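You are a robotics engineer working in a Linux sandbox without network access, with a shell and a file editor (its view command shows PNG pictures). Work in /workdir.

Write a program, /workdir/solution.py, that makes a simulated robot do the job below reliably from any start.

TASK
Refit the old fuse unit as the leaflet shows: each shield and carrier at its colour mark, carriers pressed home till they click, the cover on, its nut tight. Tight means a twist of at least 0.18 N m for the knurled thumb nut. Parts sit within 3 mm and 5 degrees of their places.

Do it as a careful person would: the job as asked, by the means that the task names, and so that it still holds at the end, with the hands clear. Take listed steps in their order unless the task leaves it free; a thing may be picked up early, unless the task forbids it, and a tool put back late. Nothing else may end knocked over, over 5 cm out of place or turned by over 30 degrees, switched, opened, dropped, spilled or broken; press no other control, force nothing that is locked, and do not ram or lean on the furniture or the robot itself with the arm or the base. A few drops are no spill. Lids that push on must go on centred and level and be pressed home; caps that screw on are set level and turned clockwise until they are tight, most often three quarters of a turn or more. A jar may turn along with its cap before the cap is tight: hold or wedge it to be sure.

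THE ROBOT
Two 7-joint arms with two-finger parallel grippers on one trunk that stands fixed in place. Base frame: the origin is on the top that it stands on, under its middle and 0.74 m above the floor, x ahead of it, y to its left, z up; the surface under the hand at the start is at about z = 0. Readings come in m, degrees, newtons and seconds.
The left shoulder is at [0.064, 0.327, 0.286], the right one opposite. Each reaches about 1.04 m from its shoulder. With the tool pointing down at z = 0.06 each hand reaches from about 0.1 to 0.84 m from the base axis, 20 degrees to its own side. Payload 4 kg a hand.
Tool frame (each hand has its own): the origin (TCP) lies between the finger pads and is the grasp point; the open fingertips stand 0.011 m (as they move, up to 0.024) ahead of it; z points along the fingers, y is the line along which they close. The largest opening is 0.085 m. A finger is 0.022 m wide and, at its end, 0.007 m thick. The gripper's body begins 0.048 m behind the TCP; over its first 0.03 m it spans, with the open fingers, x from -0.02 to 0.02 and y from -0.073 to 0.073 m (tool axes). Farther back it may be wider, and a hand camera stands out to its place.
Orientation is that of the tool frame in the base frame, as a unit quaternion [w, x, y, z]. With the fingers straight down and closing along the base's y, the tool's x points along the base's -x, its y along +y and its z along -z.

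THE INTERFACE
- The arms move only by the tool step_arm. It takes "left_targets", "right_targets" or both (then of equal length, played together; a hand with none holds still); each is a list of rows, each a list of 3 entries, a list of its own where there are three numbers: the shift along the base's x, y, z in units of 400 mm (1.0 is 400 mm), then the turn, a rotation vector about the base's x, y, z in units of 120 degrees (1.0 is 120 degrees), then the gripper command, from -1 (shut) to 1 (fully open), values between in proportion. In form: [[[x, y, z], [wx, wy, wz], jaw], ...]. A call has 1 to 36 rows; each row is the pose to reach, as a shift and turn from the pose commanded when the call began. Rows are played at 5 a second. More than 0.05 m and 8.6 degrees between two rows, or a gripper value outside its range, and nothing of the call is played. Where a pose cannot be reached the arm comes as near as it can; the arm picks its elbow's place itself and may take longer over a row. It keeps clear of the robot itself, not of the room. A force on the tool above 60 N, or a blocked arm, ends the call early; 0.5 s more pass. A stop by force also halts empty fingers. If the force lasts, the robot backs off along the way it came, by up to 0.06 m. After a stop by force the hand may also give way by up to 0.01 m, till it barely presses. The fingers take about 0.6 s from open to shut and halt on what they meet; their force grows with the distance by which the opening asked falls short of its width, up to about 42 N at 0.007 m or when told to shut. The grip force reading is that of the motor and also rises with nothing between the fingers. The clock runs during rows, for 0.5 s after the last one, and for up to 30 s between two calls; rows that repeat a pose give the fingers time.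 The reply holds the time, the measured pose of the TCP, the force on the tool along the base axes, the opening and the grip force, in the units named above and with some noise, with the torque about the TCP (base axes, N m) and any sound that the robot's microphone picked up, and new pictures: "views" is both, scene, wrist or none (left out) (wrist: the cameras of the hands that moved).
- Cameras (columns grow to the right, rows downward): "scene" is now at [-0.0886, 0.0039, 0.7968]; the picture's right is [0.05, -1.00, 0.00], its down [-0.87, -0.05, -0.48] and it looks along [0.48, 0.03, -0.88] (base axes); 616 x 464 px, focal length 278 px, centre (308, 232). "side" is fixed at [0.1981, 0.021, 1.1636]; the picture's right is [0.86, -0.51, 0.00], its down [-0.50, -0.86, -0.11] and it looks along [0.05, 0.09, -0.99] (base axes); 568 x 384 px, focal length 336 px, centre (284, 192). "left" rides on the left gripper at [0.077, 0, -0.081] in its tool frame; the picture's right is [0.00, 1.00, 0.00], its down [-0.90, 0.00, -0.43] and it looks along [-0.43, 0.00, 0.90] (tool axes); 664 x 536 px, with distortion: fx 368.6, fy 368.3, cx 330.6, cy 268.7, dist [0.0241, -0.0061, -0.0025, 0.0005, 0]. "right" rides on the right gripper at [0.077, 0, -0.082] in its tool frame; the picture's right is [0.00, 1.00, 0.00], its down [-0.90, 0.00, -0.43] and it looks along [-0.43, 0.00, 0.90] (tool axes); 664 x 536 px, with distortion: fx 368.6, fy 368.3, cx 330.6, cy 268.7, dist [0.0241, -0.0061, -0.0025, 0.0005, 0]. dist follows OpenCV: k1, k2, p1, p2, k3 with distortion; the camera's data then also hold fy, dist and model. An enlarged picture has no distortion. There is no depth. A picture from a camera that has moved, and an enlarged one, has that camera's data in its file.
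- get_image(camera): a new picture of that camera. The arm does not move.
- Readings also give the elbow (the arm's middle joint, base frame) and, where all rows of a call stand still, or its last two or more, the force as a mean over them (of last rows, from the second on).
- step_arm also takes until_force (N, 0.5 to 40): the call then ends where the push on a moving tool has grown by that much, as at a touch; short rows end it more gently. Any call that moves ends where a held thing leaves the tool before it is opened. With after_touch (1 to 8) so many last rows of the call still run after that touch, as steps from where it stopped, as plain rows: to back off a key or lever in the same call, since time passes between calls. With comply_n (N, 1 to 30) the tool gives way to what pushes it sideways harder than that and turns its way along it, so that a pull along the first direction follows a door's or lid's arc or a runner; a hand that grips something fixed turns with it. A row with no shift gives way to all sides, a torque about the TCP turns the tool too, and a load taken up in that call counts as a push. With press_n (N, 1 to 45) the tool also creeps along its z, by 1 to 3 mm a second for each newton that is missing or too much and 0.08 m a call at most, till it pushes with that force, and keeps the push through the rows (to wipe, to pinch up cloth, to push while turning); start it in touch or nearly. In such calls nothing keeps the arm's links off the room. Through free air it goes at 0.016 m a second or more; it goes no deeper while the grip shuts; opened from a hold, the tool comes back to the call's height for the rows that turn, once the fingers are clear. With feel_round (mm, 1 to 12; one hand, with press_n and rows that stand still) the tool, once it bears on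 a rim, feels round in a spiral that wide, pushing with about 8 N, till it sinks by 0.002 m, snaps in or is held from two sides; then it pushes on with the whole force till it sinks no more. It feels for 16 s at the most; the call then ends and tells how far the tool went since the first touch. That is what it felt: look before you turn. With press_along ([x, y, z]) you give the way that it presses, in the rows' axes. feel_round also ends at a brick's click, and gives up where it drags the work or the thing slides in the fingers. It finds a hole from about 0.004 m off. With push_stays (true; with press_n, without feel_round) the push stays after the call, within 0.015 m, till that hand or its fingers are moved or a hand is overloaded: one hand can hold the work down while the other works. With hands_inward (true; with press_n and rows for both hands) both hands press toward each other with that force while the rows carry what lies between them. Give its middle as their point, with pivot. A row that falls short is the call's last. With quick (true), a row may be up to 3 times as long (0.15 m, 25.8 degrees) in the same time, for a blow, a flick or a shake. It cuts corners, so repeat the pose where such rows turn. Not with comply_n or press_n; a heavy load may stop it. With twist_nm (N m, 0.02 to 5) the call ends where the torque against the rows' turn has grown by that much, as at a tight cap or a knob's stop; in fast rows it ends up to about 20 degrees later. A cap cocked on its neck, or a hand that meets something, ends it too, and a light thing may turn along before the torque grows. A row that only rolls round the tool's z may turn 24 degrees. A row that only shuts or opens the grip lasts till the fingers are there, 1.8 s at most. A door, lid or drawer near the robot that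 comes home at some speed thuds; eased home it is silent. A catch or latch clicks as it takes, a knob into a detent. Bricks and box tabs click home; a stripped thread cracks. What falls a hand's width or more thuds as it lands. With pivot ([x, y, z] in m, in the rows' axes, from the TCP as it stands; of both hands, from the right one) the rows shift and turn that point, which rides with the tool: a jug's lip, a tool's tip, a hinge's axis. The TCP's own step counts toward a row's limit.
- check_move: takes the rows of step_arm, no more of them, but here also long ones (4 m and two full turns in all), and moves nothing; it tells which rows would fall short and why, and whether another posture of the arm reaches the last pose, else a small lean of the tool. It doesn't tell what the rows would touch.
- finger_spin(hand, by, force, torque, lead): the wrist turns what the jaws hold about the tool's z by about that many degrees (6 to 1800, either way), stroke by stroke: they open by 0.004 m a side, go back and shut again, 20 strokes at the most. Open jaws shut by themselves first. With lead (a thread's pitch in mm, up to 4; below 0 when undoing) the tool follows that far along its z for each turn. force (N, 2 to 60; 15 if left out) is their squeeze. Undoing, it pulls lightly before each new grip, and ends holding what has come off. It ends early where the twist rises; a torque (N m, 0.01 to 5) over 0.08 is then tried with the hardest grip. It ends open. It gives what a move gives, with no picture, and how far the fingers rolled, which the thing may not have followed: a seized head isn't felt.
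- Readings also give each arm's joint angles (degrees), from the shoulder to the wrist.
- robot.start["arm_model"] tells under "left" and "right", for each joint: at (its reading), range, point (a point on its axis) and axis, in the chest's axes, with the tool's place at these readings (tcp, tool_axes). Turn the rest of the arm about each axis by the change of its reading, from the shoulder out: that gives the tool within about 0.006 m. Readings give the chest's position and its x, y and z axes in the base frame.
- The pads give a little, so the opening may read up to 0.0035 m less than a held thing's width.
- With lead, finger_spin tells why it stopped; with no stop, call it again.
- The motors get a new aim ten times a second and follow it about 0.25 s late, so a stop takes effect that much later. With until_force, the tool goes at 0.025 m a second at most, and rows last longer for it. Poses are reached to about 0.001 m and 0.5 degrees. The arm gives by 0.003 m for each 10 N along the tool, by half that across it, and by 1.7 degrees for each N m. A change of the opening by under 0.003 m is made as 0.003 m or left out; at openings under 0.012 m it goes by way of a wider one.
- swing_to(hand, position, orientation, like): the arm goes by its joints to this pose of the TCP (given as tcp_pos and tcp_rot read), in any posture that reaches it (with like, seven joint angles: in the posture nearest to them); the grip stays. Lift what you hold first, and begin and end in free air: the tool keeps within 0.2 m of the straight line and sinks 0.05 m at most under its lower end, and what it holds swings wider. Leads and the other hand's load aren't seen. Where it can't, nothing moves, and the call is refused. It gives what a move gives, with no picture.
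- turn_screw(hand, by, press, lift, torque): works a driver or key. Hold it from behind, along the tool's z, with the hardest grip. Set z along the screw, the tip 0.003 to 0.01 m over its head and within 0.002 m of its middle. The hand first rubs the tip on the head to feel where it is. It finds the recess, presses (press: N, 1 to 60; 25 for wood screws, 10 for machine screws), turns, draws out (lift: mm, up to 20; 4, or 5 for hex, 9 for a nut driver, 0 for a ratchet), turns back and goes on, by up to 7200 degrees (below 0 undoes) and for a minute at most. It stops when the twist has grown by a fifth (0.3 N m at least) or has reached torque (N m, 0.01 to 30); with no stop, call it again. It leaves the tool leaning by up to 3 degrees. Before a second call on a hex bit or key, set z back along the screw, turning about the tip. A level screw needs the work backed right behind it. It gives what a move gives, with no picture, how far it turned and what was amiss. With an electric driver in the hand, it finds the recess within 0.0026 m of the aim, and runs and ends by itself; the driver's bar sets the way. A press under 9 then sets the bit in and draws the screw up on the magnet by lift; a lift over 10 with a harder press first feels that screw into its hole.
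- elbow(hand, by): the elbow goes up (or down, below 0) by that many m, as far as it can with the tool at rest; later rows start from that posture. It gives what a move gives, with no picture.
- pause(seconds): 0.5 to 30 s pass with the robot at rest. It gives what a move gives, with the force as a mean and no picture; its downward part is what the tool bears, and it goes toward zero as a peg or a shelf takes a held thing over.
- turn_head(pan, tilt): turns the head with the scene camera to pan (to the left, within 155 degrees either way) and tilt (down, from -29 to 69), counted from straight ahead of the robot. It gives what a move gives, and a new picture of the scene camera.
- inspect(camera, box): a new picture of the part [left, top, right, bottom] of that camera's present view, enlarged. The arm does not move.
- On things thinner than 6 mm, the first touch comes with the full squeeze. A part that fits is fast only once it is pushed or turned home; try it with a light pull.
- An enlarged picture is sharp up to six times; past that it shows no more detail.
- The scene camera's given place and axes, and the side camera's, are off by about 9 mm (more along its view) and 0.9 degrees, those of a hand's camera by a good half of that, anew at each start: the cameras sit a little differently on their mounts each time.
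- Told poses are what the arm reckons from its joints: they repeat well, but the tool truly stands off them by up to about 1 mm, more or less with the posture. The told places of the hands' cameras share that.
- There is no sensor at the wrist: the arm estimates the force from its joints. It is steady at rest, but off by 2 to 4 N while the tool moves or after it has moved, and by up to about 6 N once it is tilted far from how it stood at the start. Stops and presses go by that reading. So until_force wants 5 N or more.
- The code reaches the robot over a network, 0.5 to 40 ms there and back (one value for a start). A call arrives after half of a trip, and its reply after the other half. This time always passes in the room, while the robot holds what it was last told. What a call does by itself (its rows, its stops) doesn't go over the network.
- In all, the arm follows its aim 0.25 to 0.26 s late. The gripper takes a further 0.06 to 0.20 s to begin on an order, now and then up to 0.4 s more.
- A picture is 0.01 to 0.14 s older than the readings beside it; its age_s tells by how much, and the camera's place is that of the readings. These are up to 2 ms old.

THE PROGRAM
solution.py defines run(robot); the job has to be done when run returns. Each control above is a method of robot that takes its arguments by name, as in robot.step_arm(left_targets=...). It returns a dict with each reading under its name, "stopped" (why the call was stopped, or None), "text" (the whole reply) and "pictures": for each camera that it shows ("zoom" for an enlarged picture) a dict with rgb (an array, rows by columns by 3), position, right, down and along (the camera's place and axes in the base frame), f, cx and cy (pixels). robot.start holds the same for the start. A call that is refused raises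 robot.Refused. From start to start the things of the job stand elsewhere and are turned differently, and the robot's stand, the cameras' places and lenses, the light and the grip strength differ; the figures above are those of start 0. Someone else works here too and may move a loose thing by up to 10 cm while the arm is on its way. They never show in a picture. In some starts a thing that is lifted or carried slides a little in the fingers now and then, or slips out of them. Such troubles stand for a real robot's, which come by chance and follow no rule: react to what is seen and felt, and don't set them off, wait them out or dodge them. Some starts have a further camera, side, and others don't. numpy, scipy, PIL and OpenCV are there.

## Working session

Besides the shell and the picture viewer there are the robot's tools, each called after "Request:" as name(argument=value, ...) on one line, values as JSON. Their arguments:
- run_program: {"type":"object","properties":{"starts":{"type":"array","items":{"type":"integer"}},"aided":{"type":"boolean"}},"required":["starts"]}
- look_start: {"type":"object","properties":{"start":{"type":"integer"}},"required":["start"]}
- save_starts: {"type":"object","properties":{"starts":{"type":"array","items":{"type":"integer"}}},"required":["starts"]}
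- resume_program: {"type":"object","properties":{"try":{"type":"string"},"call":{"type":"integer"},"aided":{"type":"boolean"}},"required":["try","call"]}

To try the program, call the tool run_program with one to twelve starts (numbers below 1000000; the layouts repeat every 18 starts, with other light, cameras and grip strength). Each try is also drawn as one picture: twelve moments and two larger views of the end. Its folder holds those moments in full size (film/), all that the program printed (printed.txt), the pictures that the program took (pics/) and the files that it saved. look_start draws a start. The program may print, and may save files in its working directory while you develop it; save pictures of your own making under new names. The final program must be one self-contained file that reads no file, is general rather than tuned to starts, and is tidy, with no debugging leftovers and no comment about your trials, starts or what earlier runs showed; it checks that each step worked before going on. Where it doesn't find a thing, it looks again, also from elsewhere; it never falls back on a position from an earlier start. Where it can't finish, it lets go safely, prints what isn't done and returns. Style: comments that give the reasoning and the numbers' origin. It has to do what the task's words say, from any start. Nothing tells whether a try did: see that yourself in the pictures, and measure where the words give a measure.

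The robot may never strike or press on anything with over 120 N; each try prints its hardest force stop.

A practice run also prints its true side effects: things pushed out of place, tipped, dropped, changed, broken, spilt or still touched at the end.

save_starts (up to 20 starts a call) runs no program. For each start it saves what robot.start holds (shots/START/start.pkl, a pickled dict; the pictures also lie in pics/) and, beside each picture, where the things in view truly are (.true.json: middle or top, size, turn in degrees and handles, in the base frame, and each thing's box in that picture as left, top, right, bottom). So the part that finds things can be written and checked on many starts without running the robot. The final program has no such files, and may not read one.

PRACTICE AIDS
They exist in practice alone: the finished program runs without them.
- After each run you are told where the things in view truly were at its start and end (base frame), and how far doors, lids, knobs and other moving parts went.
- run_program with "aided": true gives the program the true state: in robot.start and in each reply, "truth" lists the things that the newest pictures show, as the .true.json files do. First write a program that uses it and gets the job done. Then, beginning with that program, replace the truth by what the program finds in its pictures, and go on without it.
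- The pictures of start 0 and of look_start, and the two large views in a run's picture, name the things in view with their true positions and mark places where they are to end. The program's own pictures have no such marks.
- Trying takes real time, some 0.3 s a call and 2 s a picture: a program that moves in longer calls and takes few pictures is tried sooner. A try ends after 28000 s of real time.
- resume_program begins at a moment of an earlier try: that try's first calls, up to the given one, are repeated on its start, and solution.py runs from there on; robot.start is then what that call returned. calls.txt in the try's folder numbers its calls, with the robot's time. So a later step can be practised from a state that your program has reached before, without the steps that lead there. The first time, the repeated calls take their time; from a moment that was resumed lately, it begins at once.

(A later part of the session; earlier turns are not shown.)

```bash
cd /workdir && ls && wc -l src/*.py && cat src/a_geometry.py src/b_models.py
```

```text
ba.py
build.py
col.py
dv.py
ex1.py
ex2.py
ex3.py
ex4.py
ex5.py
ex6.py
ex7.py
exlib.py
kin.py
lib0.py
m1.py
mont.py
montage.py
pics
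plan_all.sh
prog.py
runs
shots
solution.py
src
start0
t1.py
t2.py
t3.py
t4.py
tab.py
tools.py
v
  174 src/a_geometry.py
  145 src/b_models.py
  304 src/c_arm.py
  243 src/d_sight.py
  154 src/e_find.py
  178 src/f_bench.py
  209 src/g_plan.py
 1407 total
"""Refit the old fuse unit: six shields, six carriers, the cover, then the thumb nut.

The head camera gives the overview. Each hand camera is calibrated on the unit, finds a
part once more just before it is gripped, and measures the held part against its seat.
A part that cannot go straight to its seat (it lies on its side, or too near an arm's foot,
or out of reach of the arm that reaches the seat) is first stood upright on a free spot.
Every step is checked by touch and by sight, and repeated from what is then seen.

Poses are 4 x 4 matrices in the base frame, in metres and radians.
"""
import itertools
import math
from dataclasses import dataclass, field
from functools import cached_property

import cv2
import numpy as np
from scipy.optimize import linear_sum_assignment
from scipy.sparse.csgraph import dijkstra
from scipy.spatial.transform import Rotation

MM = 0.001
DEG = math.pi / 180
UP = np.array([0.0, 0.0, 1.0])


class Setback(Exception):
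    """A step did not work; the caller recovers, looks again and tries anew."""


# ---------------------------------------------------------------------------- geometry

def frame(position=(0, 0, 0), turn=(0, 0, 0)):
    """The pose with this position and this rotation vector."""
    pose = np.eye(4)
    pose[:3, :3] = cv2.Rodrigues(np.array(turn, float))[0]
    pose[:3, 3] = position
    return pose


def frame_of(position, x_axis, z_axis):
    """The pose with this z axis, and with its x axis as near to the given one as can be."""
    z_axis = normed(z_axis)
    y_axis = normed(np.cross(z_axis, x_axis))
    pose = np.eye(4)
    pose[:3] = np.column_stack([np.cross(y_axis, z_axis), y_axis, z_axis, position])
    return pose


def yawed(angle, position=(0, 0, 0)):
    return frame(position, (0, 0, angle))


def raised(pose, height):
    return frame((0, 0, height)) @ pose


def inverse(pose):
    return np.linalg.inv(pose)


def carried(pose, points):
    """Points given in a pose's own frame, in the frame that the pose is given in."""
    return np.asarray(points) @ pose[:3, :3].T + pose[:3, 3]


def normed(vectors):
    return np.asarray(vectors) / (np.linalg.norm(vectors, axis=-1, keepdims=True) + 1e-12)


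def rotation_vector(pose):
    return Rotation.from_matrix(pose[:3, :3]).as_rotvec()


def apart(first, second):
    """The distance and the angle between two poses."""
    step = inverse(first) @ second
    return np.linalg.norm(step[:3, 3]), np.linalg.norm(rotation_vector(step))


def circle(sides):
    angles = np.arange(sides) * 2 * math.pi / sides
    return np.column_stack([np.cos(angles), np.sin(angles)])


SQUARE = np.array([[1.0, 1.0], [-1.0, 1.0], [-1.0, -1.0], [1.0, -1.0]])


def signed_distance(points, pose, half, cylinder):
    """How far points lie from the surface of a box or a cylinder (or of several); below zero inside."""
    beyond = np.abs((points - pose[..., None, :3, 3]) @ pose[..., :3, :3])
    beyond[..., 0] = np.where(cylinder[..., None], np.hypot(beyond[..., 0], beyond[..., 1]), beyond[..., 0])
    beyond[..., 1] -= cylinder[..., None] * 10
    beyond -= half[..., None, :]
    return np.linalg.norm(np.maximum(beyond, 0), axis=-1) + np.minimum(beyond.max(-1), 0)


@dataclass(eq=False)
class Solid:
    """A box, or a cylinder along its own z, by its middle and its half sizes."""
    pose: np.ndarray
    half: np.ndarray
    cylinder: bool = False

    def at(self, pose):
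        return Solid(pose @ self.pose, self.half, self.cylinder)

    def grown(self, margin):
        return Solid(self.pose, self.half + margin, self.cylinder)

    @property
    def rim(self):
        return (circle(20) if self.cylinder else SQUARE) * self.half[:2]

    @property
    def corners(self):
        levels = [np.column_stack([self.rim, np.full(len(self.rim), z)])
                  for z in (-self.half[2], self.half[2])]
        return carried(self.pose, np.vstack(levels))

    def distance(self, point):
        return signed_distance(point, self.pose, self.half, np.asarray(self.cylinder))[0]

    def hides(self, eye, points):
        """Which points the solid (a cylinder counts as its box) hides from the eye."""
        start = (eye - self.pose[:3, 3]) @ self.pose[:3, :3]
        rays = (points - eye) @ self.pose[:3, :3] + 1e-12
        cuts = np.stack([(-self.half - start) / rays, (self.half - start) / rays])
        enter, leave = cuts.min(0).max(-1), cuts.max(0).min(-1)
        return (enter < leave) & (enter < 1) & (enter > 0)

    def balls(self):
        """Rows of x, y, z, radius that stand for the solid: balls inside it, and its corners."""
        radius = self.half.min()
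        spans = [np.linspace(radius - half, half - radius, 1 + math.ceil((half / radius - 1) * 1.5))
                 for half in self.half]
        middles = carried(self.pose, list(itertools.product(*spans)))
        corners = self.corners[::2 if self.cylinder else 1]
        return np.vstack([np.column_stack([middles, np.full(len(middles), radius)]),
                          np.column_stack([corners, np.zeros(len(corners))])])


def box(x, y, z, cylinder=False):
    """A solid from its spans along x, y and z, in millimetres."""
    spans = np.array([x, y, z], float) * MM
    return Solid(frame(spans.mean(1)), np.abs(spans[:, 1] - spans[:, 0]) / 2, cylinder)


def post(radius, z):
    """An upright cylinder round the z axis, in millimetres."""
    return box((-radius, radius), (-radius, radius), z, cylinder=True)


def rod(start, end, radius):
    """A cylinder between two points, in metres."""
    axis = np.subtract(end, start)
    pose = frame_of(np.add(start, end) / 2, np.eye(3)[np.argmin(np.abs(axis))], axis)
    return Solid(pose, np.array([radius, radius, np.linalg.norm(axis) / 2]), cylinder=True)


def placed(solids, pose, margin=0.0):
    return [solid.at(pose).grown(margin) for solid in solids]


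def gaps(clusters, solids):
    """For each solid and each cluster of balls, the least distance; over 30 mm, a lower bound."""
    shapes = [np.array([getattr(solid, name) for solid in solids]) for name in ("pose", "half", "cylinder")]
    middles = clusters[..., :3].mean(1)
    bounds = (np.linalg.norm(clusters[..., :3] - middles[:, None], axis=2) + clusters[..., 3]).max(1)
    least = signed_distance(middles, *shapes) - bounds
    solid, cluster = np.nonzero(least < 30 * MM)
    near = signed_distance(clusters[cluster, :, :3], *(shape[solid] for shape in shapes))
    least[solid, cluster] = (near - clusters[cluster, :, 3]).min(1)
    return least


# ---------------------------------------------------------------------------- shapes
# Sizes are in millimetres and were measured in calibrated pictures and by touch.

# A point on an edge: its direction, the normals of the two faces that meet there, the way
# to its darker side if that is known, and whether it shows even when both faces are in view.
EDGE = np.dtype([("point", float, 3), ("along", float, 3), ("faces", float, (2, 3)),
                 ("dark", float, 3), ("crease", bool)])


def edge(start, end, faces, dark=(0, 0, 0), crease=True):
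    """Points along one edge, clear of its corners; long edges get them more thinly."""
    length = np.linalg.norm(end - start)
    count = max(1, round(2.5 * math.sqrt(length / MM)) - 3)
    shares = np.arange(1, count + 1)[:, None] / (count + 1)
    points = np.zeros(count, EDGE)
    points["point"], points["along"] = start + shares * (end - start), (end - start) / length
    points["faces"], points["dark"], points["crease"] = faces, dark, crease
    return points


def solid_edges(solid):
    low, high = np.split(solid.corners, 2)
    axis = solid.pose[:3, 2]
    sides = normed(np.cross(np.roll(low, -1, 0) - low, axis))
    return np.concatenate([points for i in range(len(low)) for points in (
        edge(low[i - 1], low[i], (sides[i - 1], -axis)), edge(high[i - 1], high[i], (sides[i - 1], axis)),
        edge(low[i], high[i], (sides[i - 1], sides[i]), crease=not solid.cylinder))])


def patch_edges(solid, face=1):
    """The rim of a hole or of a printed patch on a solid's top (1) or bottom (-1): dark inside."""
    rim = np.split(solid.corners, 2)[face > 0]
    axis = solid.pose[:3, 2]
    return np.concatenate([edge(start, end, (face * axis,) * 2, normed(np.cross(axis, end - start)))
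                           for start, end in zip(np.roll(rim, 1, 0), rim)])


# The ways in which a box can lie.
FLAT, OVER = frame(), frame(turn=(0, math.pi, 0))
ON_SIDE, ON_END = frame(turn=(0, math.pi / 2, 0)), frame(turn=(math.pi / 2, 0, 0))


@dataclass(eq=False)
class Kind:
    """A kind of loose thing. Its z is up when it is fitted, and it is gripped along its y."""
    name: str
    solids: list                 # its body first, round the origin
    rests: tuple = (FLAT,)       # the ways in which it can lie
    holes: list = field(default_factory=list)
    reversible: bool = False     # the same when turned over
    grip_depth: float = 0.0      # how far the fingertips go below the body's middle
    seat_height: float = 0.0     # of the body's middle over the unit's face, when fitted

    @cached_property
    def edges(self):
        return np.concatenate([solid_edges(solid) for solid in self.solids]
                              + [patch_edges(hole, face) for hole in self.holes for face in (1, -1)])

    @cached_property
    def corners(self):
        return np.vstack([solid.corners for solid in self.solids])

    @property
    def half(self):
        return self.solids[0].half

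    def lowest(self, pose):
        return carried(pose, self.corners)[:, 2].min()

    def resting(self, turn, x, y, level):
        """The pose of such a thing when it stands turned like this on a surface at this level."""
        pose = frame((x, y, 0))
        pose[:3, :3] = turn[:3, :3]
        return raised(pose, level - self.lowest(pose))


BLADE_SPOTS = (-15, 15)
SHIELD = Kind("shield", [box((-13, 13), (-26, 26), (-6, 6))], (FLAT, ON_SIDE, ON_END),
              [box((-5.5, 5.5), (y - 1.9, y + 1.9), (-6, 6)) for y in BLADE_SPOTS], reversible=True,
              grip_depth=1.3 * MM, seat_height=2 * MM)    # its pocket is 4 mm deep
CARRIER = Kind("carrier", [box((-11, 11), (-24, 24), (-13, 13))]
               + [box((-5, 5), (y - 1.3, y + 1.3), (-31, -13)) for y in BLADE_SPOTS],
               (FLAT, ON_SIDE, OVER, ON_END), grip_depth=6 * MM, seat_height=21 * MM)
COVER = Kind("cover", [box((-135, 135), (-37, 37), (-21.5, 21.5))]
             + [box((x - 25, x + 25), (-7, 7), (21.5, 36.5)) for x in (-67, 67)],
             holes=[post(3.5, (18, 21.5))], grip_depth=0.0, seat_height=21.5 * MM)
NUT = Kind("nut", [post(13, (-7.5, 7.5))], (FLAT, ON_END), [post(3, (-7.5, 7.5))], reversible=True,
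           grip_depth=4 * MM, seat_height=50.5 * MM)
HOLDER = Kind("holder", [box((-75, 75), (-70, 70), (-11, 11))])


@dataclass(eq=False)
class Thing:
    """A loose thing as it was last seen."""
    kind: Kind
    colour: str
    pose: np.ndarray
    match: float = 0.0           # how well the picture bore it out, from 0 to 1
    grain: float = MM            # the size of a pixel on it
    seated: bool = False

    def __str__(self):
        return f"{self.colour} {self.kind.name}".strip()

    @property
    def place(self):
        return self.pose[:3, 3]

    @property
    def trust(self):
        return self.match / math.sqrt(self.grain)

    def solids(self, margin=0.0):
        return placed(self.kind.solids, self.pose, margin)


# The unit. Its frame stands on its face at the foot of the stud, x toward the main switch.
FACE_HEIGHT = 42 * MM
WAYS = (-108, -66, -24, 24, 66, 108)
CASE = box((-154, 204.5), (-61.5, 47.5), (-30, 0))
BOARD = box((-172, 222), (-77, 63), (-42, -30))
SWITCH = box((155, 195), (-30, 30), (0, 12))
LEVER = box((164, 186), (-24, 0), (12, 28))
STUD = post(2.75, (0, 51))
RIBS = [box((-132, 132), (side * 37.5, side * 41), (0, 3)) for side in (-1, 1)]
MARKS = [box((x - 18, x + 18), (-52, -42), (0, 0)) for x in WAYS]
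POCKETS = [box((x - 13.3, x + 13.3), (-26.3, 26.3), (-4, 0)) for x in WAYS]
SLOTS = [box((x - 6, x + 6), (y - 2.25, y + 2.25), (-4, -4)) for x in WAYS for y in BLADE_SPOTS]
UNIT_SOLIDS = [CASE, BOARD, SWITCH, LEVER, STUD, *RIBS]
UNIT_EDGES = np.concatenate([patch_edges(patch) for patch in MARKS + POCKETS + SLOTS])

# The leaflet is a tent of two sheets, 420 wide, 193 deep and 265 high. Its frame stands on
# the middle of its front foot, x away from the robot.
LEAFLET_HALF_WIDTH = 210
LEAFLET_SOLIDS = [box((-2, 2), (-LEAFLET_HALF_WIDTH, LEAFLET_HALF_WIDTH), (0, math.hypot(run, 265)))
                  .at(frame((foot * MM, 0, 0), (0, math.atan2(run, 265), 0)))
                  for foot, run in ((0, 125), (193, -68))]

# The robot's own mast: foot, ball joint, bracket, pole and head.
MAST = [post(51, (0, 36)), post(36, (36, 90)), box((-130, 74), (-24, 24), (82, 108)),
        rod((0.02, 0, 0.1), (-0.13, 0, 0.75), 0.025), box((-200, -30), (-90, 90), (720, 880))]
TABLE = box((-100, 800), (-1300, 1300), (-100, 0))
WALL = box((720, 900), (-1500, 1500), (0, 1500))
```

```bash
cd /workdir && cat src/c_arm.py
```

```text
# ---------------------------------------------------------------------------- the arms

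FULL_OPENING = 85 * MM
PAD_HALF_WIDTH = 11 * MM


def tip_reach(opening):
    """How far the fingertips stand ahead of the TCP.

    They swing on a link; this arc gives the stated 11 mm when open and 24 mm at the most.
    """
    return math.sqrt((57.15 * MM) ** 2 - (opening / 2 - 5.4 * MM) ** 2) - 32.5 * MM


def finger_solids(opening):
    """Tips, pads and knuckles in the tool frame: stated sizes, the rest from pictures."""
    tip, inner = tip_reach(opening) / MM, opening / 2 / MM
    return [box((-width, width), (side * inner, side * (inner + thickness)), z)
            for side in (-1, 1)
            for width, thickness, z in ((11, 7, (tip - 7, tip)), (11, 13, (tip - 40, tip - 6)),
                                        (18, 31, (-60, tip - 40)))]


# The gripper's body, its neck, a plug on the neck, the camera and the camera's housing.
PALM = [box((-20, 20), (-73, 73), (-95, -48)), post(42, (-200, -90)),
        box((-53, -30), (-18, 18), (-125, -80)), box((60, 101), (-17, 17), (-118, -77)),
        box((35, 83), (-46, 46), (-186, -138))]
PALM_BALLS = np.vstack([solid.balls() for solid in PALM])

# Upper arm, forearm and wrist run between these joints. The links are 46 mm in radius; the
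# rest is for their bends and for the elbow, whose place the arm picks by itself.
LINKS = ((1, 3, 0.068), (3, 5, 0.062), (5, 6, 0.054))


def hand_balls(opening, load=()):
    """The hand, and the solids that it carries, as balls in the tool frame."""
    return np.vstack([PALM_BALLS] + [solid.balls() for solid in [*finger_solids(opening), *load]])


def balls_at(balls, poses):
    middles = np.einsum("nij,bj->nbi", poses[:, :3, :3], balls[:, :3]) + poses[:, None, :3, 3]
    return np.concatenate([middles, np.broadcast_to(balls[:, 3:], (*middles.shape[:2], 1))], 2)


class Chain:
    """One arm's kinematics from the robot's own arm model. A posture is seven joint angles."""

    def __init__(self, start, side):
        model = start["arm_model"][side]
        axes = np.array(start["chest axes"])
        chest = frame_of(start["chest position"], axes[0], axes[2])
        self.home, self.limits = np.radians(model["at"]), np.radians(model["range"])
        self.points = carried(chest, model["point"])
        self.axes = normed(np.array(model["axis"]) @ chest[:3, :3].T)
        self.tool = chest @ frame_of(model["tcp"], model["tool_axes"][0], model["tool_axes"][2])
        # With all joints at zero the arm stands straight up, which shows its lengths.
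        self.upright, joints, axes = (value[0] for value in self.forward(np.zeros(7)))
        self.signs = np.sign(axes.sum(1))
        self.shoulder = np.array([*joints[0, :2], joints[1, 2]])
        self.lengths = np.diff([*joints[[1, 3, 5], 2], self.upright[2, 3]])

    def forward(self, postures):
        """For each posture the tool's pose, a point on each joint, and each joint's axis."""
        turns = np.atleast_2d(postures) - self.home
        poses = np.tile(np.eye(4), (len(turns), 1, 1))
        joints, axes = np.empty((2, len(turns), 7, 3))
        for index, (point, axis) in enumerate(zip(self.points, self.axes)):
            joints[:, index] = poses[:, :3, :3] @ point + poses[:, :3, 3]
            axes[:, index] = poses[:, :3, :3] @ axis
            step = Rotation.from_rotvec(turns[:, index, None] * axis).as_matrix()
            poses[:, :3, :3] = poses[:, :3, :3] @ step
            poses[:, :3, 3] = joints[:, index] - poses[:, :3, :3] @ point
        return poses @ self.tool, joints, axes

    def follow(self, postures, pose):
        """Bring postures to a near pose with the least joint motion; tell which got there."""
        for _ in range(5):
            poses, joints, axes = self.forward(postures)
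            turns = Rotation.from_matrix(pose[:3, :3] @ poses[:, :3, :3].transpose(0, 2, 1))
            misses = np.hstack([pose[:3, 3] - poses[:, :3, 3], 0.3 * turns.as_rotvec()])
            rates = np.concatenate([np.cross(axes, poses[:, None, :3, 3] - joints), 0.3 * axes], 2)
            damped = rates.transpose(0, 2, 1) @ rates + 1e-5 * np.eye(6)
            postures = postures + (rates @ np.linalg.solve(damped, misses[..., None]))[..., 0]
        return postures, np.linalg.norm(misses, axis=1) < 0.2 * MM

    def slack(self, postures):
        """How far the tightest joint is from where it should stop.

        Near a limit the arm would swing its elbow elsewhere, so 4 degrees are kept from it.
        The elbow's bend follows from the reach alone, and may come closer.
        """
        spare = np.minimum(postures - self.limits[:, 0], self.limits[:, 1] - postures)
        return (spare - np.array([4, 4, 4, 0.7, 4, 4, 4]) * DEG).min(-1)

    def postures(self, pose):
        """Postures for a tool pose, with the elbow up or swung aside by up to 60 degrees."""
        upper, fore, hand = self.lengths
        wrist = pose[:3, 3] - hand * pose[:3, 2] - self.shoulder
        span = np.linalg.norm(wrist)
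        # The elbow's limit keeps the wrist 0.243 m from the shoulder.
        if not 0.245 < span < upper + fore - 0.01:
            return np.zeros((0, 7))
        above, aside, toward = frame_of((0, 0, 0), UP, wrist)[:3, :3].T
        along = (span ** 2 + upper ** 2 - fore ** 2) / (2 * span)
        swings = np.arange(-60, 61, 20)[:, None] * DEG
        elbows = along * toward + math.sqrt(upper ** 2 - along ** 2) * (
            np.cos(swings) * above + np.sin(swings) * aside)
        hinges = normed(np.cross(elbows, wrist - elbows))
        first, second = (np.stack([np.cross(hinges, link), hinges, link], 2)
                         for link in (normed(elbows), normed(wrist - elbows)))
        bend = np.full((len(swings), 1), math.acos(first[0, :, 2] @ second[0, :, 2]))
        last = second.transpose(0, 2, 1) @ pose[:3, :3] @ self.upright[:3, :3].T
        found = np.vstack([np.hstack([shoulder, bend, roll])
                           for shoulder in self.ball_joint(first) for roll in self.ball_joint(last)])
        # That ignores the few millimetres of offset between the links; follow() takes them up.
        found, reached = self.follow(found * self.signs, pose)
        found = (found + math.pi) % (2 * math.pi) - math.pi
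        # Keeping both links' rolls small keeps all postures in one family, with short ways between.
        untwisted = (np.abs(found[:, 2]) < 92 * DEG) & (np.abs(found[:, 4]) < 120 * DEG)
        return found[reached & untwisted & (self.slack(found) > 0)]

    @staticmethod
    def ball_joint(turns):
        """The two sets of roll, bend, roll angles that give each rotation."""
        angles = np.column_stack([np.arctan2(turns[:, 1, 2], turns[:, 0, 2]),
                                  np.arccos(np.clip(turns[:, 2, 2], -1, 1)),
                                  np.arctan2(turns[:, 2, 1], -turns[:, 2, 0])])
        return angles, angles * [1, -1, 1] + [math.pi, 0, math.pi]

    def link_balls(self, joints):
        """The links as balls, for each set of joint points, from the middle of the upper arm on."""
        shares = np.linspace(1 / 6, 1, 6)[:, None]
        links = [np.concatenate([joints[:, [start]] * (1 - shares) + joints[:, [end]] * shares,
                                 np.full((len(joints), len(shares), 1), radius)], 2)
                 for start, end, radius in LINKS]
        return np.concatenate(links, 1)[:, 2:]

    def solids(self, posture, opening):
        """The moving part of the arm as solids."""
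        pose, joints, _ = (value[0] for value in self.forward(posture))
        links = [rod(joints[start], joints[end], radius).grown(np.array([0, 0, 0.05]))
                 for start, end, radius in LINKS]
        return links + placed(PALM + finger_solids(opening), pose)

    @cached_property
    def foot(self):
        """The column under the shoulder, with the socket block at its back."""
        return placed([post(49, (0, 200)), box((-72, 0), (-40, 40), (0, 90)), post(64, (200, 335))],
                      frame((*self.shoulder[:2], 0)))


def effort(start, ends):
    """The cost of going from one posture to others.

    The longest joint travel sets the time; an elbow that ends swung aside costs extra.
    """
    travel = np.abs(ends - start)
    return travel.max(-1) + 0.2 * travel.sum(-1) + 0.5 * np.abs(ends[..., 2])


class Arm:
    """One arm: its readings, its moves and what it holds."""

    def __init__(self, robot, side):
        self.robot, self.side, self.chain = robot, side, Chain(robot.start, side)
        self.asked_opening = FULL_OPENING
        self.load = None           # the Thing in the fingers
        self.grip = None           # how it is held
        self.correction = None     # from the camera's told place to its true one
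        self.read(robot.start)
        # Where the camera sits on the tool, as told; it gives the tool's pose for a picture.
        picture = robot.start["pictures"][side]
        self.mount = inverse(self.pose) @ camera_pose(picture)
        self.camera = View(picture)

    def read(self, reply):
        w, x, y, z = reply[f"{self.side}_tcp_rot"]
        self.pose = frame(reply[f"{self.side}_tcp_pos"], Rotation.from_quat([x, y, z, w]).as_rotvec())
        self.posture = np.radians(reply[f"{self.side}_joint angles"])
        self.opening = reply[f"{self.side}_gripper_width"]
        self.force = np.array(reply[f"{self.side}_ft_force"])
        self.torque = np.array(reply[f"{self.side}_torque"])
        self.reply = reply

    def call(self, control, **arguments):
        """Run a control, and raise a Setback if it is refused or if the load is gone after it."""
        try:
            self.read(control(**arguments))
        except self.robot.Refused as reason:
            raise Setback(f"refused: {reason}") from None
        # The pads give by up to 3.5 mm; less than that, and the fingers have shut on nothing.
        if self.load and self.opening < self.grip.width - 5 * MM:
            raise Setback(f"the {self.load} left the fingers")

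    def rows(self, steps, **options):
        """Play rows, each a shift and a rotation vector from the pose now commanded."""
        jaw = 2 * self.asked_opening / FULL_OPENING - 1
        rows = [[[float(value) / 0.4 for value in step[:3]],
                 [float(value) / (120 * DEG) for value in step[3:]], float(jaw)] for step in steps]
        self.call(self.robot.step_arm, **{f"{self.side}_targets": rows}, **options)

    def shift(self, offset, turn=(0, 0, 0), stride=25 * MM, **options):
        """Move in a straight line, and rest for a row so that the arm catches up."""
        count = math.ceil(max(np.linalg.norm(offset) / stride, np.linalg.norm(turn) / (7 * DEG), 1))
        shares = np.append(np.linspace(0, 1, min(count, 35) + 1)[1:], 1)
        self.rows(shares[:, None] * np.append(offset, turn), **options)

    def line(self, pose, **options):
        self.shift(pose[:3, 3] - self.pose[:3, 3], rotation_vector(pose @ inverse(self.pose)), **options)

    def set_fingers(self, opening):
        self.asked_opening = min(opening, FULL_OPENING)
        self.rows(np.zeros((2, 6)))

    def look(self):
        """A new view from the hand's camera, which also tells where the tool now stands."""
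        view = View(self.robot.get_image(camera=self.side)["pictures"][self.side], self.correction)
        self.pose = view.told @ inverse(self.mount)
        return view

    def hand_solids(self):
        """The fingers and their load, where they are now."""
        load = placed(self.load.kind.solids, self.grip.pose) if self.load else []
        return placed(finger_solids(self.opening) + load, self.pose)

    def balls(self):
        return hand_balls(self.opening, placed(self.load.kind.solids, self.grip.pose) if self.load else ())

    def reach(self, pose, rise, balls, solids):
        """Postures `rise` above a pose from which the tool can go straight down to it."""
        levels = np.array([raised(pose, height) for height in np.linspace(rise, 0, 4)])
        if gaps(balls_at(balls, levels), solids).min() < 1.5 * MM:
            return np.zeros((0, 7))
        tops = track = self.chain.postures(levels[0])
        for level in levels:
            if not len(tops):
                break
            track, good = self.chain.follow(track, level)
            good &= (self.chain.slack(track) > 0) & (np.abs(track - tops).max(1) < 35 * DEG)
            good &= gaps(self.chain.link_balls(self.chain.forward(track)[1]), solids).min(0) > 0
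            tops, track = tops[good], track[good]
        return tops

    def clearances(self, postures, balls, solids):
        """For each posture and each solid, how far the arm stays from it."""
        poses, joints, _ = self.chain.forward(postures)
        return np.minimum(gaps(balls_at(balls, poses), solids), gaps(self.chain.link_balls(joints), solids)).T

    def route(self, start, goal, balls, solids):
        """Postures that lead to the goal along straight joint lines clear of the solids, or None."""
        ends = np.array([start, goal])
        # 12 mm to spare, except round solids that the ends themselves are nearer to.
        wanted = np.minimum(12 * MM, self.clearances(ends, balls, solids).min(0) - 1 * MM)

        def clear(first, last):
            count = 2 + int(np.abs(last - first).max() / (2 * DEG))
            return (self.clearances(np.linspace(first, last, count), balls, solids) > wanted).all()

        if clear(start, goal):
            return [goal]
        # Ways round: the direct way lifted by several heights, and postures scattered about those.
        stops = []
        for posture in np.linspace(start, goal, 5):
            pose = self.chain.forward(posture)[0][0]
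            for height in (0.04, 0.09, 0.16, 0.25):
                posture = self.chain.follow(posture, raised(pose, height))[0][0]
                stops.append(posture)
        scatter = np.random.default_rng(0).normal
        stops = np.vstack([stops, *(scatter(stops, size * DEG) for size in (8, 15, 25, 35))])
        stops = stops[(self.chain.slack(stops) > 0) & (self.clearances(stops, balls, solids) > wanted).all(1)]
        nodes = np.vstack([ends, stops])
        costs = effort(nodes[:, None], nodes[None]) ** 1.2 + 0.5
        for _ in range(250):
            previous = dijkstra(costs, indices=1, return_predecessors=True)[1]
            if previous[0] < 0:
                break
            path = [0]
            while path[-1] != 1:
                path.append(previous[path[-1]])
            blocked = next((leg for leg in zip(path, path[1:]) if not clear(*nodes[list(leg)])), None)
            if blocked is None:
                return list(nodes[path[1:]])
            costs[blocked] = costs[blocked[::-1]] = np.inf
        return None

    def swing(self, goal):
        """Go along the straight joint line to a posture."""
        poses = self.chain.forward(np.linspace(self.posture, goal, 15))[0]
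        path = poses[:, :3, 3]
        # swing_to keeps the tool within 0.2 m of the straight line and at most 0.05 m under
        # its lower end. A line that strays farther is halved, so that it is still followed.
        strays = np.linalg.norm(path - np.linspace(path[0], path[-1], 15), axis=1).max() > 0.17
        if strays or path[:, 2].min() < min(path[0, 2], path[-1, 2]) - 0.04:
            self.swing((self.posture + goal) / 2)
            self.swing(goal)
            return
        x, y, z, w = Rotation.from_matrix(poses[-1, :3, :3]).as_quat().tolist()
        self.call(self.robot.swing_to, hand=self.side, position=path[-1].tolist(),
                  orientation=[w, x, y, z], like=np.degrees(goal).tolist())
        distance, angle = apart(self.pose, poses[-1])
        if distance > 10 * MM or angle > 3 * DEG:
            raise Setback(f"the {self.side} arm stopped short")
```

```bash
cd /workdir && cat src/d_sight.py
```

```text
# ---------------------------------------------------------------------------- pictures

UNKNOWN, TEAL, PALE, CREAM, WOOD, BROWN, RED, YELLOW, GREEN, BLUE = range(10)
HUES = {RED: "red", YELLOW: "yellow", GREEN: "green", BLUE: "blue"}


def camera_pose(picture):
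    """The told pose of a camera: x to the picture's right, y down it, z along the view."""
    return frame_of(picture["position"], picture["right"], picture["along"])


def fill(canvas, outline, value):
    if len(outline):
        cv2.fillConvexPoly(canvas, np.rint(outline * 8).astype(np.int32), value, shift=3)


@dataclass(eq=False)
class Camera:
    """A pinhole camera."""
    pose: np.ndarray
    lens: np.ndarray
    size: tuple

    @property
    def eye(self):
        return self.pose[:3, 3]

    def project(self, local):
        """Pixels of points given in the camera's frame."""
        return (local / np.maximum(local[..., 2:], 1 * MM)) @ self.lens[:2].T

    def pixels(self, points):
        return self.project((points - self.eye) @ self.pose[:3, :3])

    def inside(self, pixels, border=0):
        return ((pixels >= border) & (pixels <= np.subtract(self.size, 1 + border))).all(-1)

    def ground(self, pixel, height):
        """Where a pixel's ray passes a height."""
        ray = self.pose[:3, :3] @ np.linalg.solve(self.lens, [*pixel, 1])
        return self.eye + ray * (height - self.eye[2]) / min(ray[2], -0.01)

    def grain(self, point):
        """The size of a pixel at a point."""
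        return max((point - self.eye) @ self.pose[:3, 2], 0.02) / self.lens[0, 0]

    def sample(self, layer, points):
        """A layer of the picture's size, read where these points show; zero out of view."""
        pixels = self.pixels(points)
        nearest = np.clip(np.rint(pixels), 0, np.subtract(self.size, 1)).astype(int)
        return layer[nearest[..., 1], nearest[..., 0]] * self.inside(pixels)

    def hull(self, corners):
        """The outline of a convex body in the picture, cut off 15 mm before the lens."""
        local = (corners - self.eye) @ self.pose[:3, :3]
        ahead = local[:, 2] > 15 * MM
        if not ahead.any():
            return np.zeros((0, 2), np.float32)
        if not ahead.all():
            front = local[ahead, None]
            spans = local[~ahead] - front
            local = np.vstack([local[ahead], *(front + spans * (15 * MM - front[..., 2:]) / spans[..., 2:])])
        return cv2.convexHull(self.project(local).astype(np.float32))[:, 0]

    def silhouette(self, solids):
        """The pixels that the solids cover; the camera's own housing is left out."""
        mask = np.zeros(self.size[::-1], np.uint8)
        for solid in solids:
            if solid.distance(self.eye) > 0:
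                fill(mask, self.hull(solid.corners), 1)
        return mask > 0

    def top_view(self, layer, middle, half_width, grain):
        """A camera at the same eye that looks straight down on a square, and the layer as it sees it.

        In its picture a thing keeps its shape when it is shifted on the table, so one drawing
        of the thing can be slid over the picture.
        """
        size = 2 * round(half_width / grain)
        focal = (self.eye[2] - middle[2]) / grain
        camera = Camera(frame_of(self.eye, (1, 0, 0), -UP), np.diag([focal, focal, 1.0]), (size, size))
        camera.lens[:2, 2] = size / 2 - camera.pixels(middle)
        warp = self.lens @ self.pose[:3, :3].T @ camera.pose[:3, :3] @ inverse(camera.lens)
        return camera, cv2.warpPerspective(layer, warp, camera.size,
                                           flags=cv2.INTER_NEAREST | cv2.WARP_INVERSE_MAP)


class View(Camera):
    """A picture without lens distortion, and the camera that took it."""

    def __init__(self, picture, correction=None):
        lens = np.array([[picture["f"], 0, picture["cx"]],
                         [0, picture.get("fy", picture["f"]), picture["cy"]], [0, 0, 1]], float)
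        self.image = np.asarray(picture["rgb"], np.float32)
        self.told = camera_pose(picture)
        super().__init__(self.told if correction is None else self.told @ correction,
                         lens, self.image.shape[1::-1])
        if picture.get("dist") is not None:
            maps = cv2.initUndistortRectifyMap(lens, np.array(picture["dist"], float), None,
                                               lens, self.size, cv2.CV_32FC1)
            self.image = cv2.remap(self.image, *maps, cv2.INTER_CUBIC, borderMode=cv2.BORDER_REPLICATE)

    @cached_property
    def tints(self):
        """Log ratios red/green and blue/green, and log brightness, each less the table's own.

        The table is the one large teal surface. Measuring against it takes out the camera's
        colour cast and exposure; what is colourless then reads about 0.24 in the first ratio.
        """
        smooth = np.maximum(cv2.GaussianBlur(self.image, (0, 0), 0.7), 0)
        red, green, blue = np.log(smooth + 4).transpose(2, 0, 1)
        tints = np.dstack([red - green, blue - green, green])
        teal = tints[(np.abs(tints[..., 0] + 0.3) < 0.18) & (np.abs(tints[..., 1]) < 0.16) & (green > 4.2)]
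        return tints - (np.median(teal, 0) if len(teal) > 2000 else np.float32([-0.24, 0, 5.2]))

    @cached_property
    def classes(self):
        """Each pixel's colour class. The limits lie midway between the things' measured tints."""
        red, blue, light = self.tints.transpose(2, 0, 1)
        strength = np.hypot(red - 0.24, blue)
        hue = np.degrees(np.arctan2(-blue, red - 0.24))
        warm = (strength > 0.36) & (hue > -25) & (hue < 120)
        rules = [(UNKNOWN, light + np.maximum(np.maximum(red - 0.24, blue), 0) < -1.5),
                 (BLUE, (blue > 0.25) & (red < 0)), (GREEN, (blue < -0.2) & (red < 0.05)),
                 (RED, warm & (hue < 22)), (BROWN, warm & (light < -0.9)),
                 (YELLOW, warm & (hue > 72) & (strength > 0.5)), (WOOD, warm),
                 (CREAM, (red > 0.12) & (blue < -0.1)), (PALE, red > 0.12), (TEAL, np.abs(blue) < 0.25)]
        return np.select([rule for _, rule in rules], [name for name, _ in rules], UNKNOWN).astype(np.uint8)


def slide(camera, evidence, patches):
    """Slide a drawing over the evidence in a top view: the best score, and its shift in pixels.

    The drawing is made of solids, each painted over the last with its weights for the layers
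    of the evidence.
    """
    outlines = [camera.hull(solid.corners) for solid, _ in patches]
    corner = np.floor(np.vstack(outlines).min(0))
    width, height = np.ceil(np.vstack(outlines).max(0) - corner).astype(int) + 1
    if max(width, height) > min(camera.size):
        return -np.inf, np.zeros(2)
    drawing = np.zeros((height, width, evidence.shape[2]), np.float32)
    for outline, (_, weights) in zip(outlines, patches):
        fill(drawing, outline - corner, weights)
    _, score, _, spot = cv2.minMaxLoc(cv2.matchTemplate(evidence, drawing, cv2.TM_CCORR))
    return score, spot - corner


def best_pose(camera, evidence, patches, poses):
    """Slide a drawing in each of these poses: the best score, and the pose that it was slid to."""
    slides = [(*slide(camera, evidence, [(solid.at(pose), weights) for solid, weights in patches]), pose)
              for pose in poses]
    score, shift, pose = max(slides, key=lambda found: found[0])
    place = pose[:3, 3]
    return score, frame(camera.ground(camera.pixels(place) + shift, place[2]) - place) @ pose


def layers(classes, *tables):
    """Layers of evidence: for each table, the worth that it gives to each pixel's class."""
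    return np.dstack([np.float32([table.get(name, 0) for name in range(BLUE + 1)])[classes]
                      for table in tables])


def find_edges(view, edges, pose, reach, screens):
    """Look for a model's edges within `reach` pixels across where they should show.

    Gives the model points, the directions of the search, how far along those directions the
    edges lie in the picture, and how plain each is, from 0 to 1.
    """
    rays = normed(carried(inverse(pose), view.eye) - edges["point"])
    facing = np.einsum("nfi,ni->nf", edges["faces"], rays)
    # A crease beside a face seen nearly edge-on would be mistaken for the outline next to it.
    seen = (facing.max(1) > 0) & ((facing.min(1) <= 0) | (edges["crease"] & (facing.min(1) > 0.3)))
    points = carried(pose, edges["point"])
    seen &= view.inside(view.pixels(points), reach + 3)
    for solid in screens:
        seen &= ~solid.hides(view.eye, points)
    edges, points = edges[seen], points[seen]
    if not len(edges):
        return points, np.zeros((0, 2)), np.zeros(0), np.zeros(0)
    pixels = view.pixels(points)
    along, dark = (view.pixels(points + edges[key] @ pose[:3, :3].T * MM) - pixels for key in ("along", "dark"))
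    along = normed(along)
    across = along[:, ::-1] * [1, -1]
    steps = np.arange(-2 * reach - 3, 2 * reach + 4) / 2
    lines = pixels[:, None] + across[:, None] * steps[:, None]
    profile = sum(cv2.remap(view.image, (lines + side * along[:, None]).astype(np.float32), None,
                            cv2.INTER_LINEAR) for side in (-1.2, 0, 1.2)) / 3
    change = profile[:, 4:] - profile[:, :-4]
    brighter = change.mean(2)
    # A change of colour counts for more than one of brightness, which a shadow also gives.
    strength = np.linalg.norm(2 * (change - brighter[..., None]) + brighter[..., None], axis=2)
    strength *= brighter * (dark * across).sum(1)[:, None] <= 0
    before, middle, after, steps = strength[:, :-2], strength[:, 1:-1], strength[:, 2:], steps[3:-3]
    peaks = middle * (middle >= before) * (middle > after)
    pick = np.arange(len(edges)), np.argmax(np.sqrt(peaks) * np.exp(-(steps / reach) ** 2), 1)
    fine = (before - after)[pick] / np.minimum((before + after - 2 * middle)[pick], -1e-3) / 4
    found = (pixels * across).sum(1) + steps[pick[1]] + np.clip(fine, -0.5, 0.5)
    # Grain alone gives peaks of up to about 8 grey levels.
    return edges["point"], across, found, np.clip((peaks[pick] - 8) / 25, 0, 1)


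def fit_edges(views, edges, arrange, spread, reaches, screens):
    """Find the values with which a model's edges lie best on those in the views.

    arrange(values) gives the model's pose in each view; the values are expected within about
    `spread` of zero. screens(index, pose) gives the solids that may hide edges in a view.
    Also gives the share of the edges that were found where the result puts them.
    """
    spread = np.asarray(spread, float)
    values = np.zeros(len(spread))
    for reach in reaches:
        sightings = [find_edges(view, edges, pose, reach, screens(index, pose))
                     for index, (view, pose) in enumerate(zip(views, arrange(values)))]
        plain = np.concatenate([sighting[3] for sighting in sightings])

        def misses(trial):
            return np.concatenate([(view.pixels(carried(pose, points)) * across).sum(1) - found
                                   for view, pose, (points, across, found, _)
                                   in zip(views, arrange(trial), sightings)])

        miss = misses(values)
        slopes = np.column_stack([(misses(values + step) - miss) / 0.01 for step in np.diag(spread * 0.01)])
        change = np.zeros(len(spread))
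        for tolerance in (reach / 2, reach / 3, reach / 4):
            # Points on one edge err together, so each counts as if good to 1 pixel only.
            weights = plain / (1 + ((miss + slopes @ change) / tolerance) ** 2)
            change = -np.linalg.solve(slopes.T * weights @ slopes + np.eye(len(spread)),
                                      slopes.T * weights @ miss + values / spread)
        values = values + change * spread
    hits = np.minimum(2 * plain, 1) * (np.abs(misses(values)) < 1.2)
    return values, hits.sum() / max(len(hits), 20)


def nudged(pose, values):
    """A pose shifted along, and turned about, the axes of the frame that it is given in."""
    return frame(pose[:3, 3] + values[:3], values[3:6]) @ frame(-pose[:3, 3]) @ pose


def spread_of(shift, turn):
    return np.append(np.multiply(shift, MM), np.multiply(turn, DEG))
```

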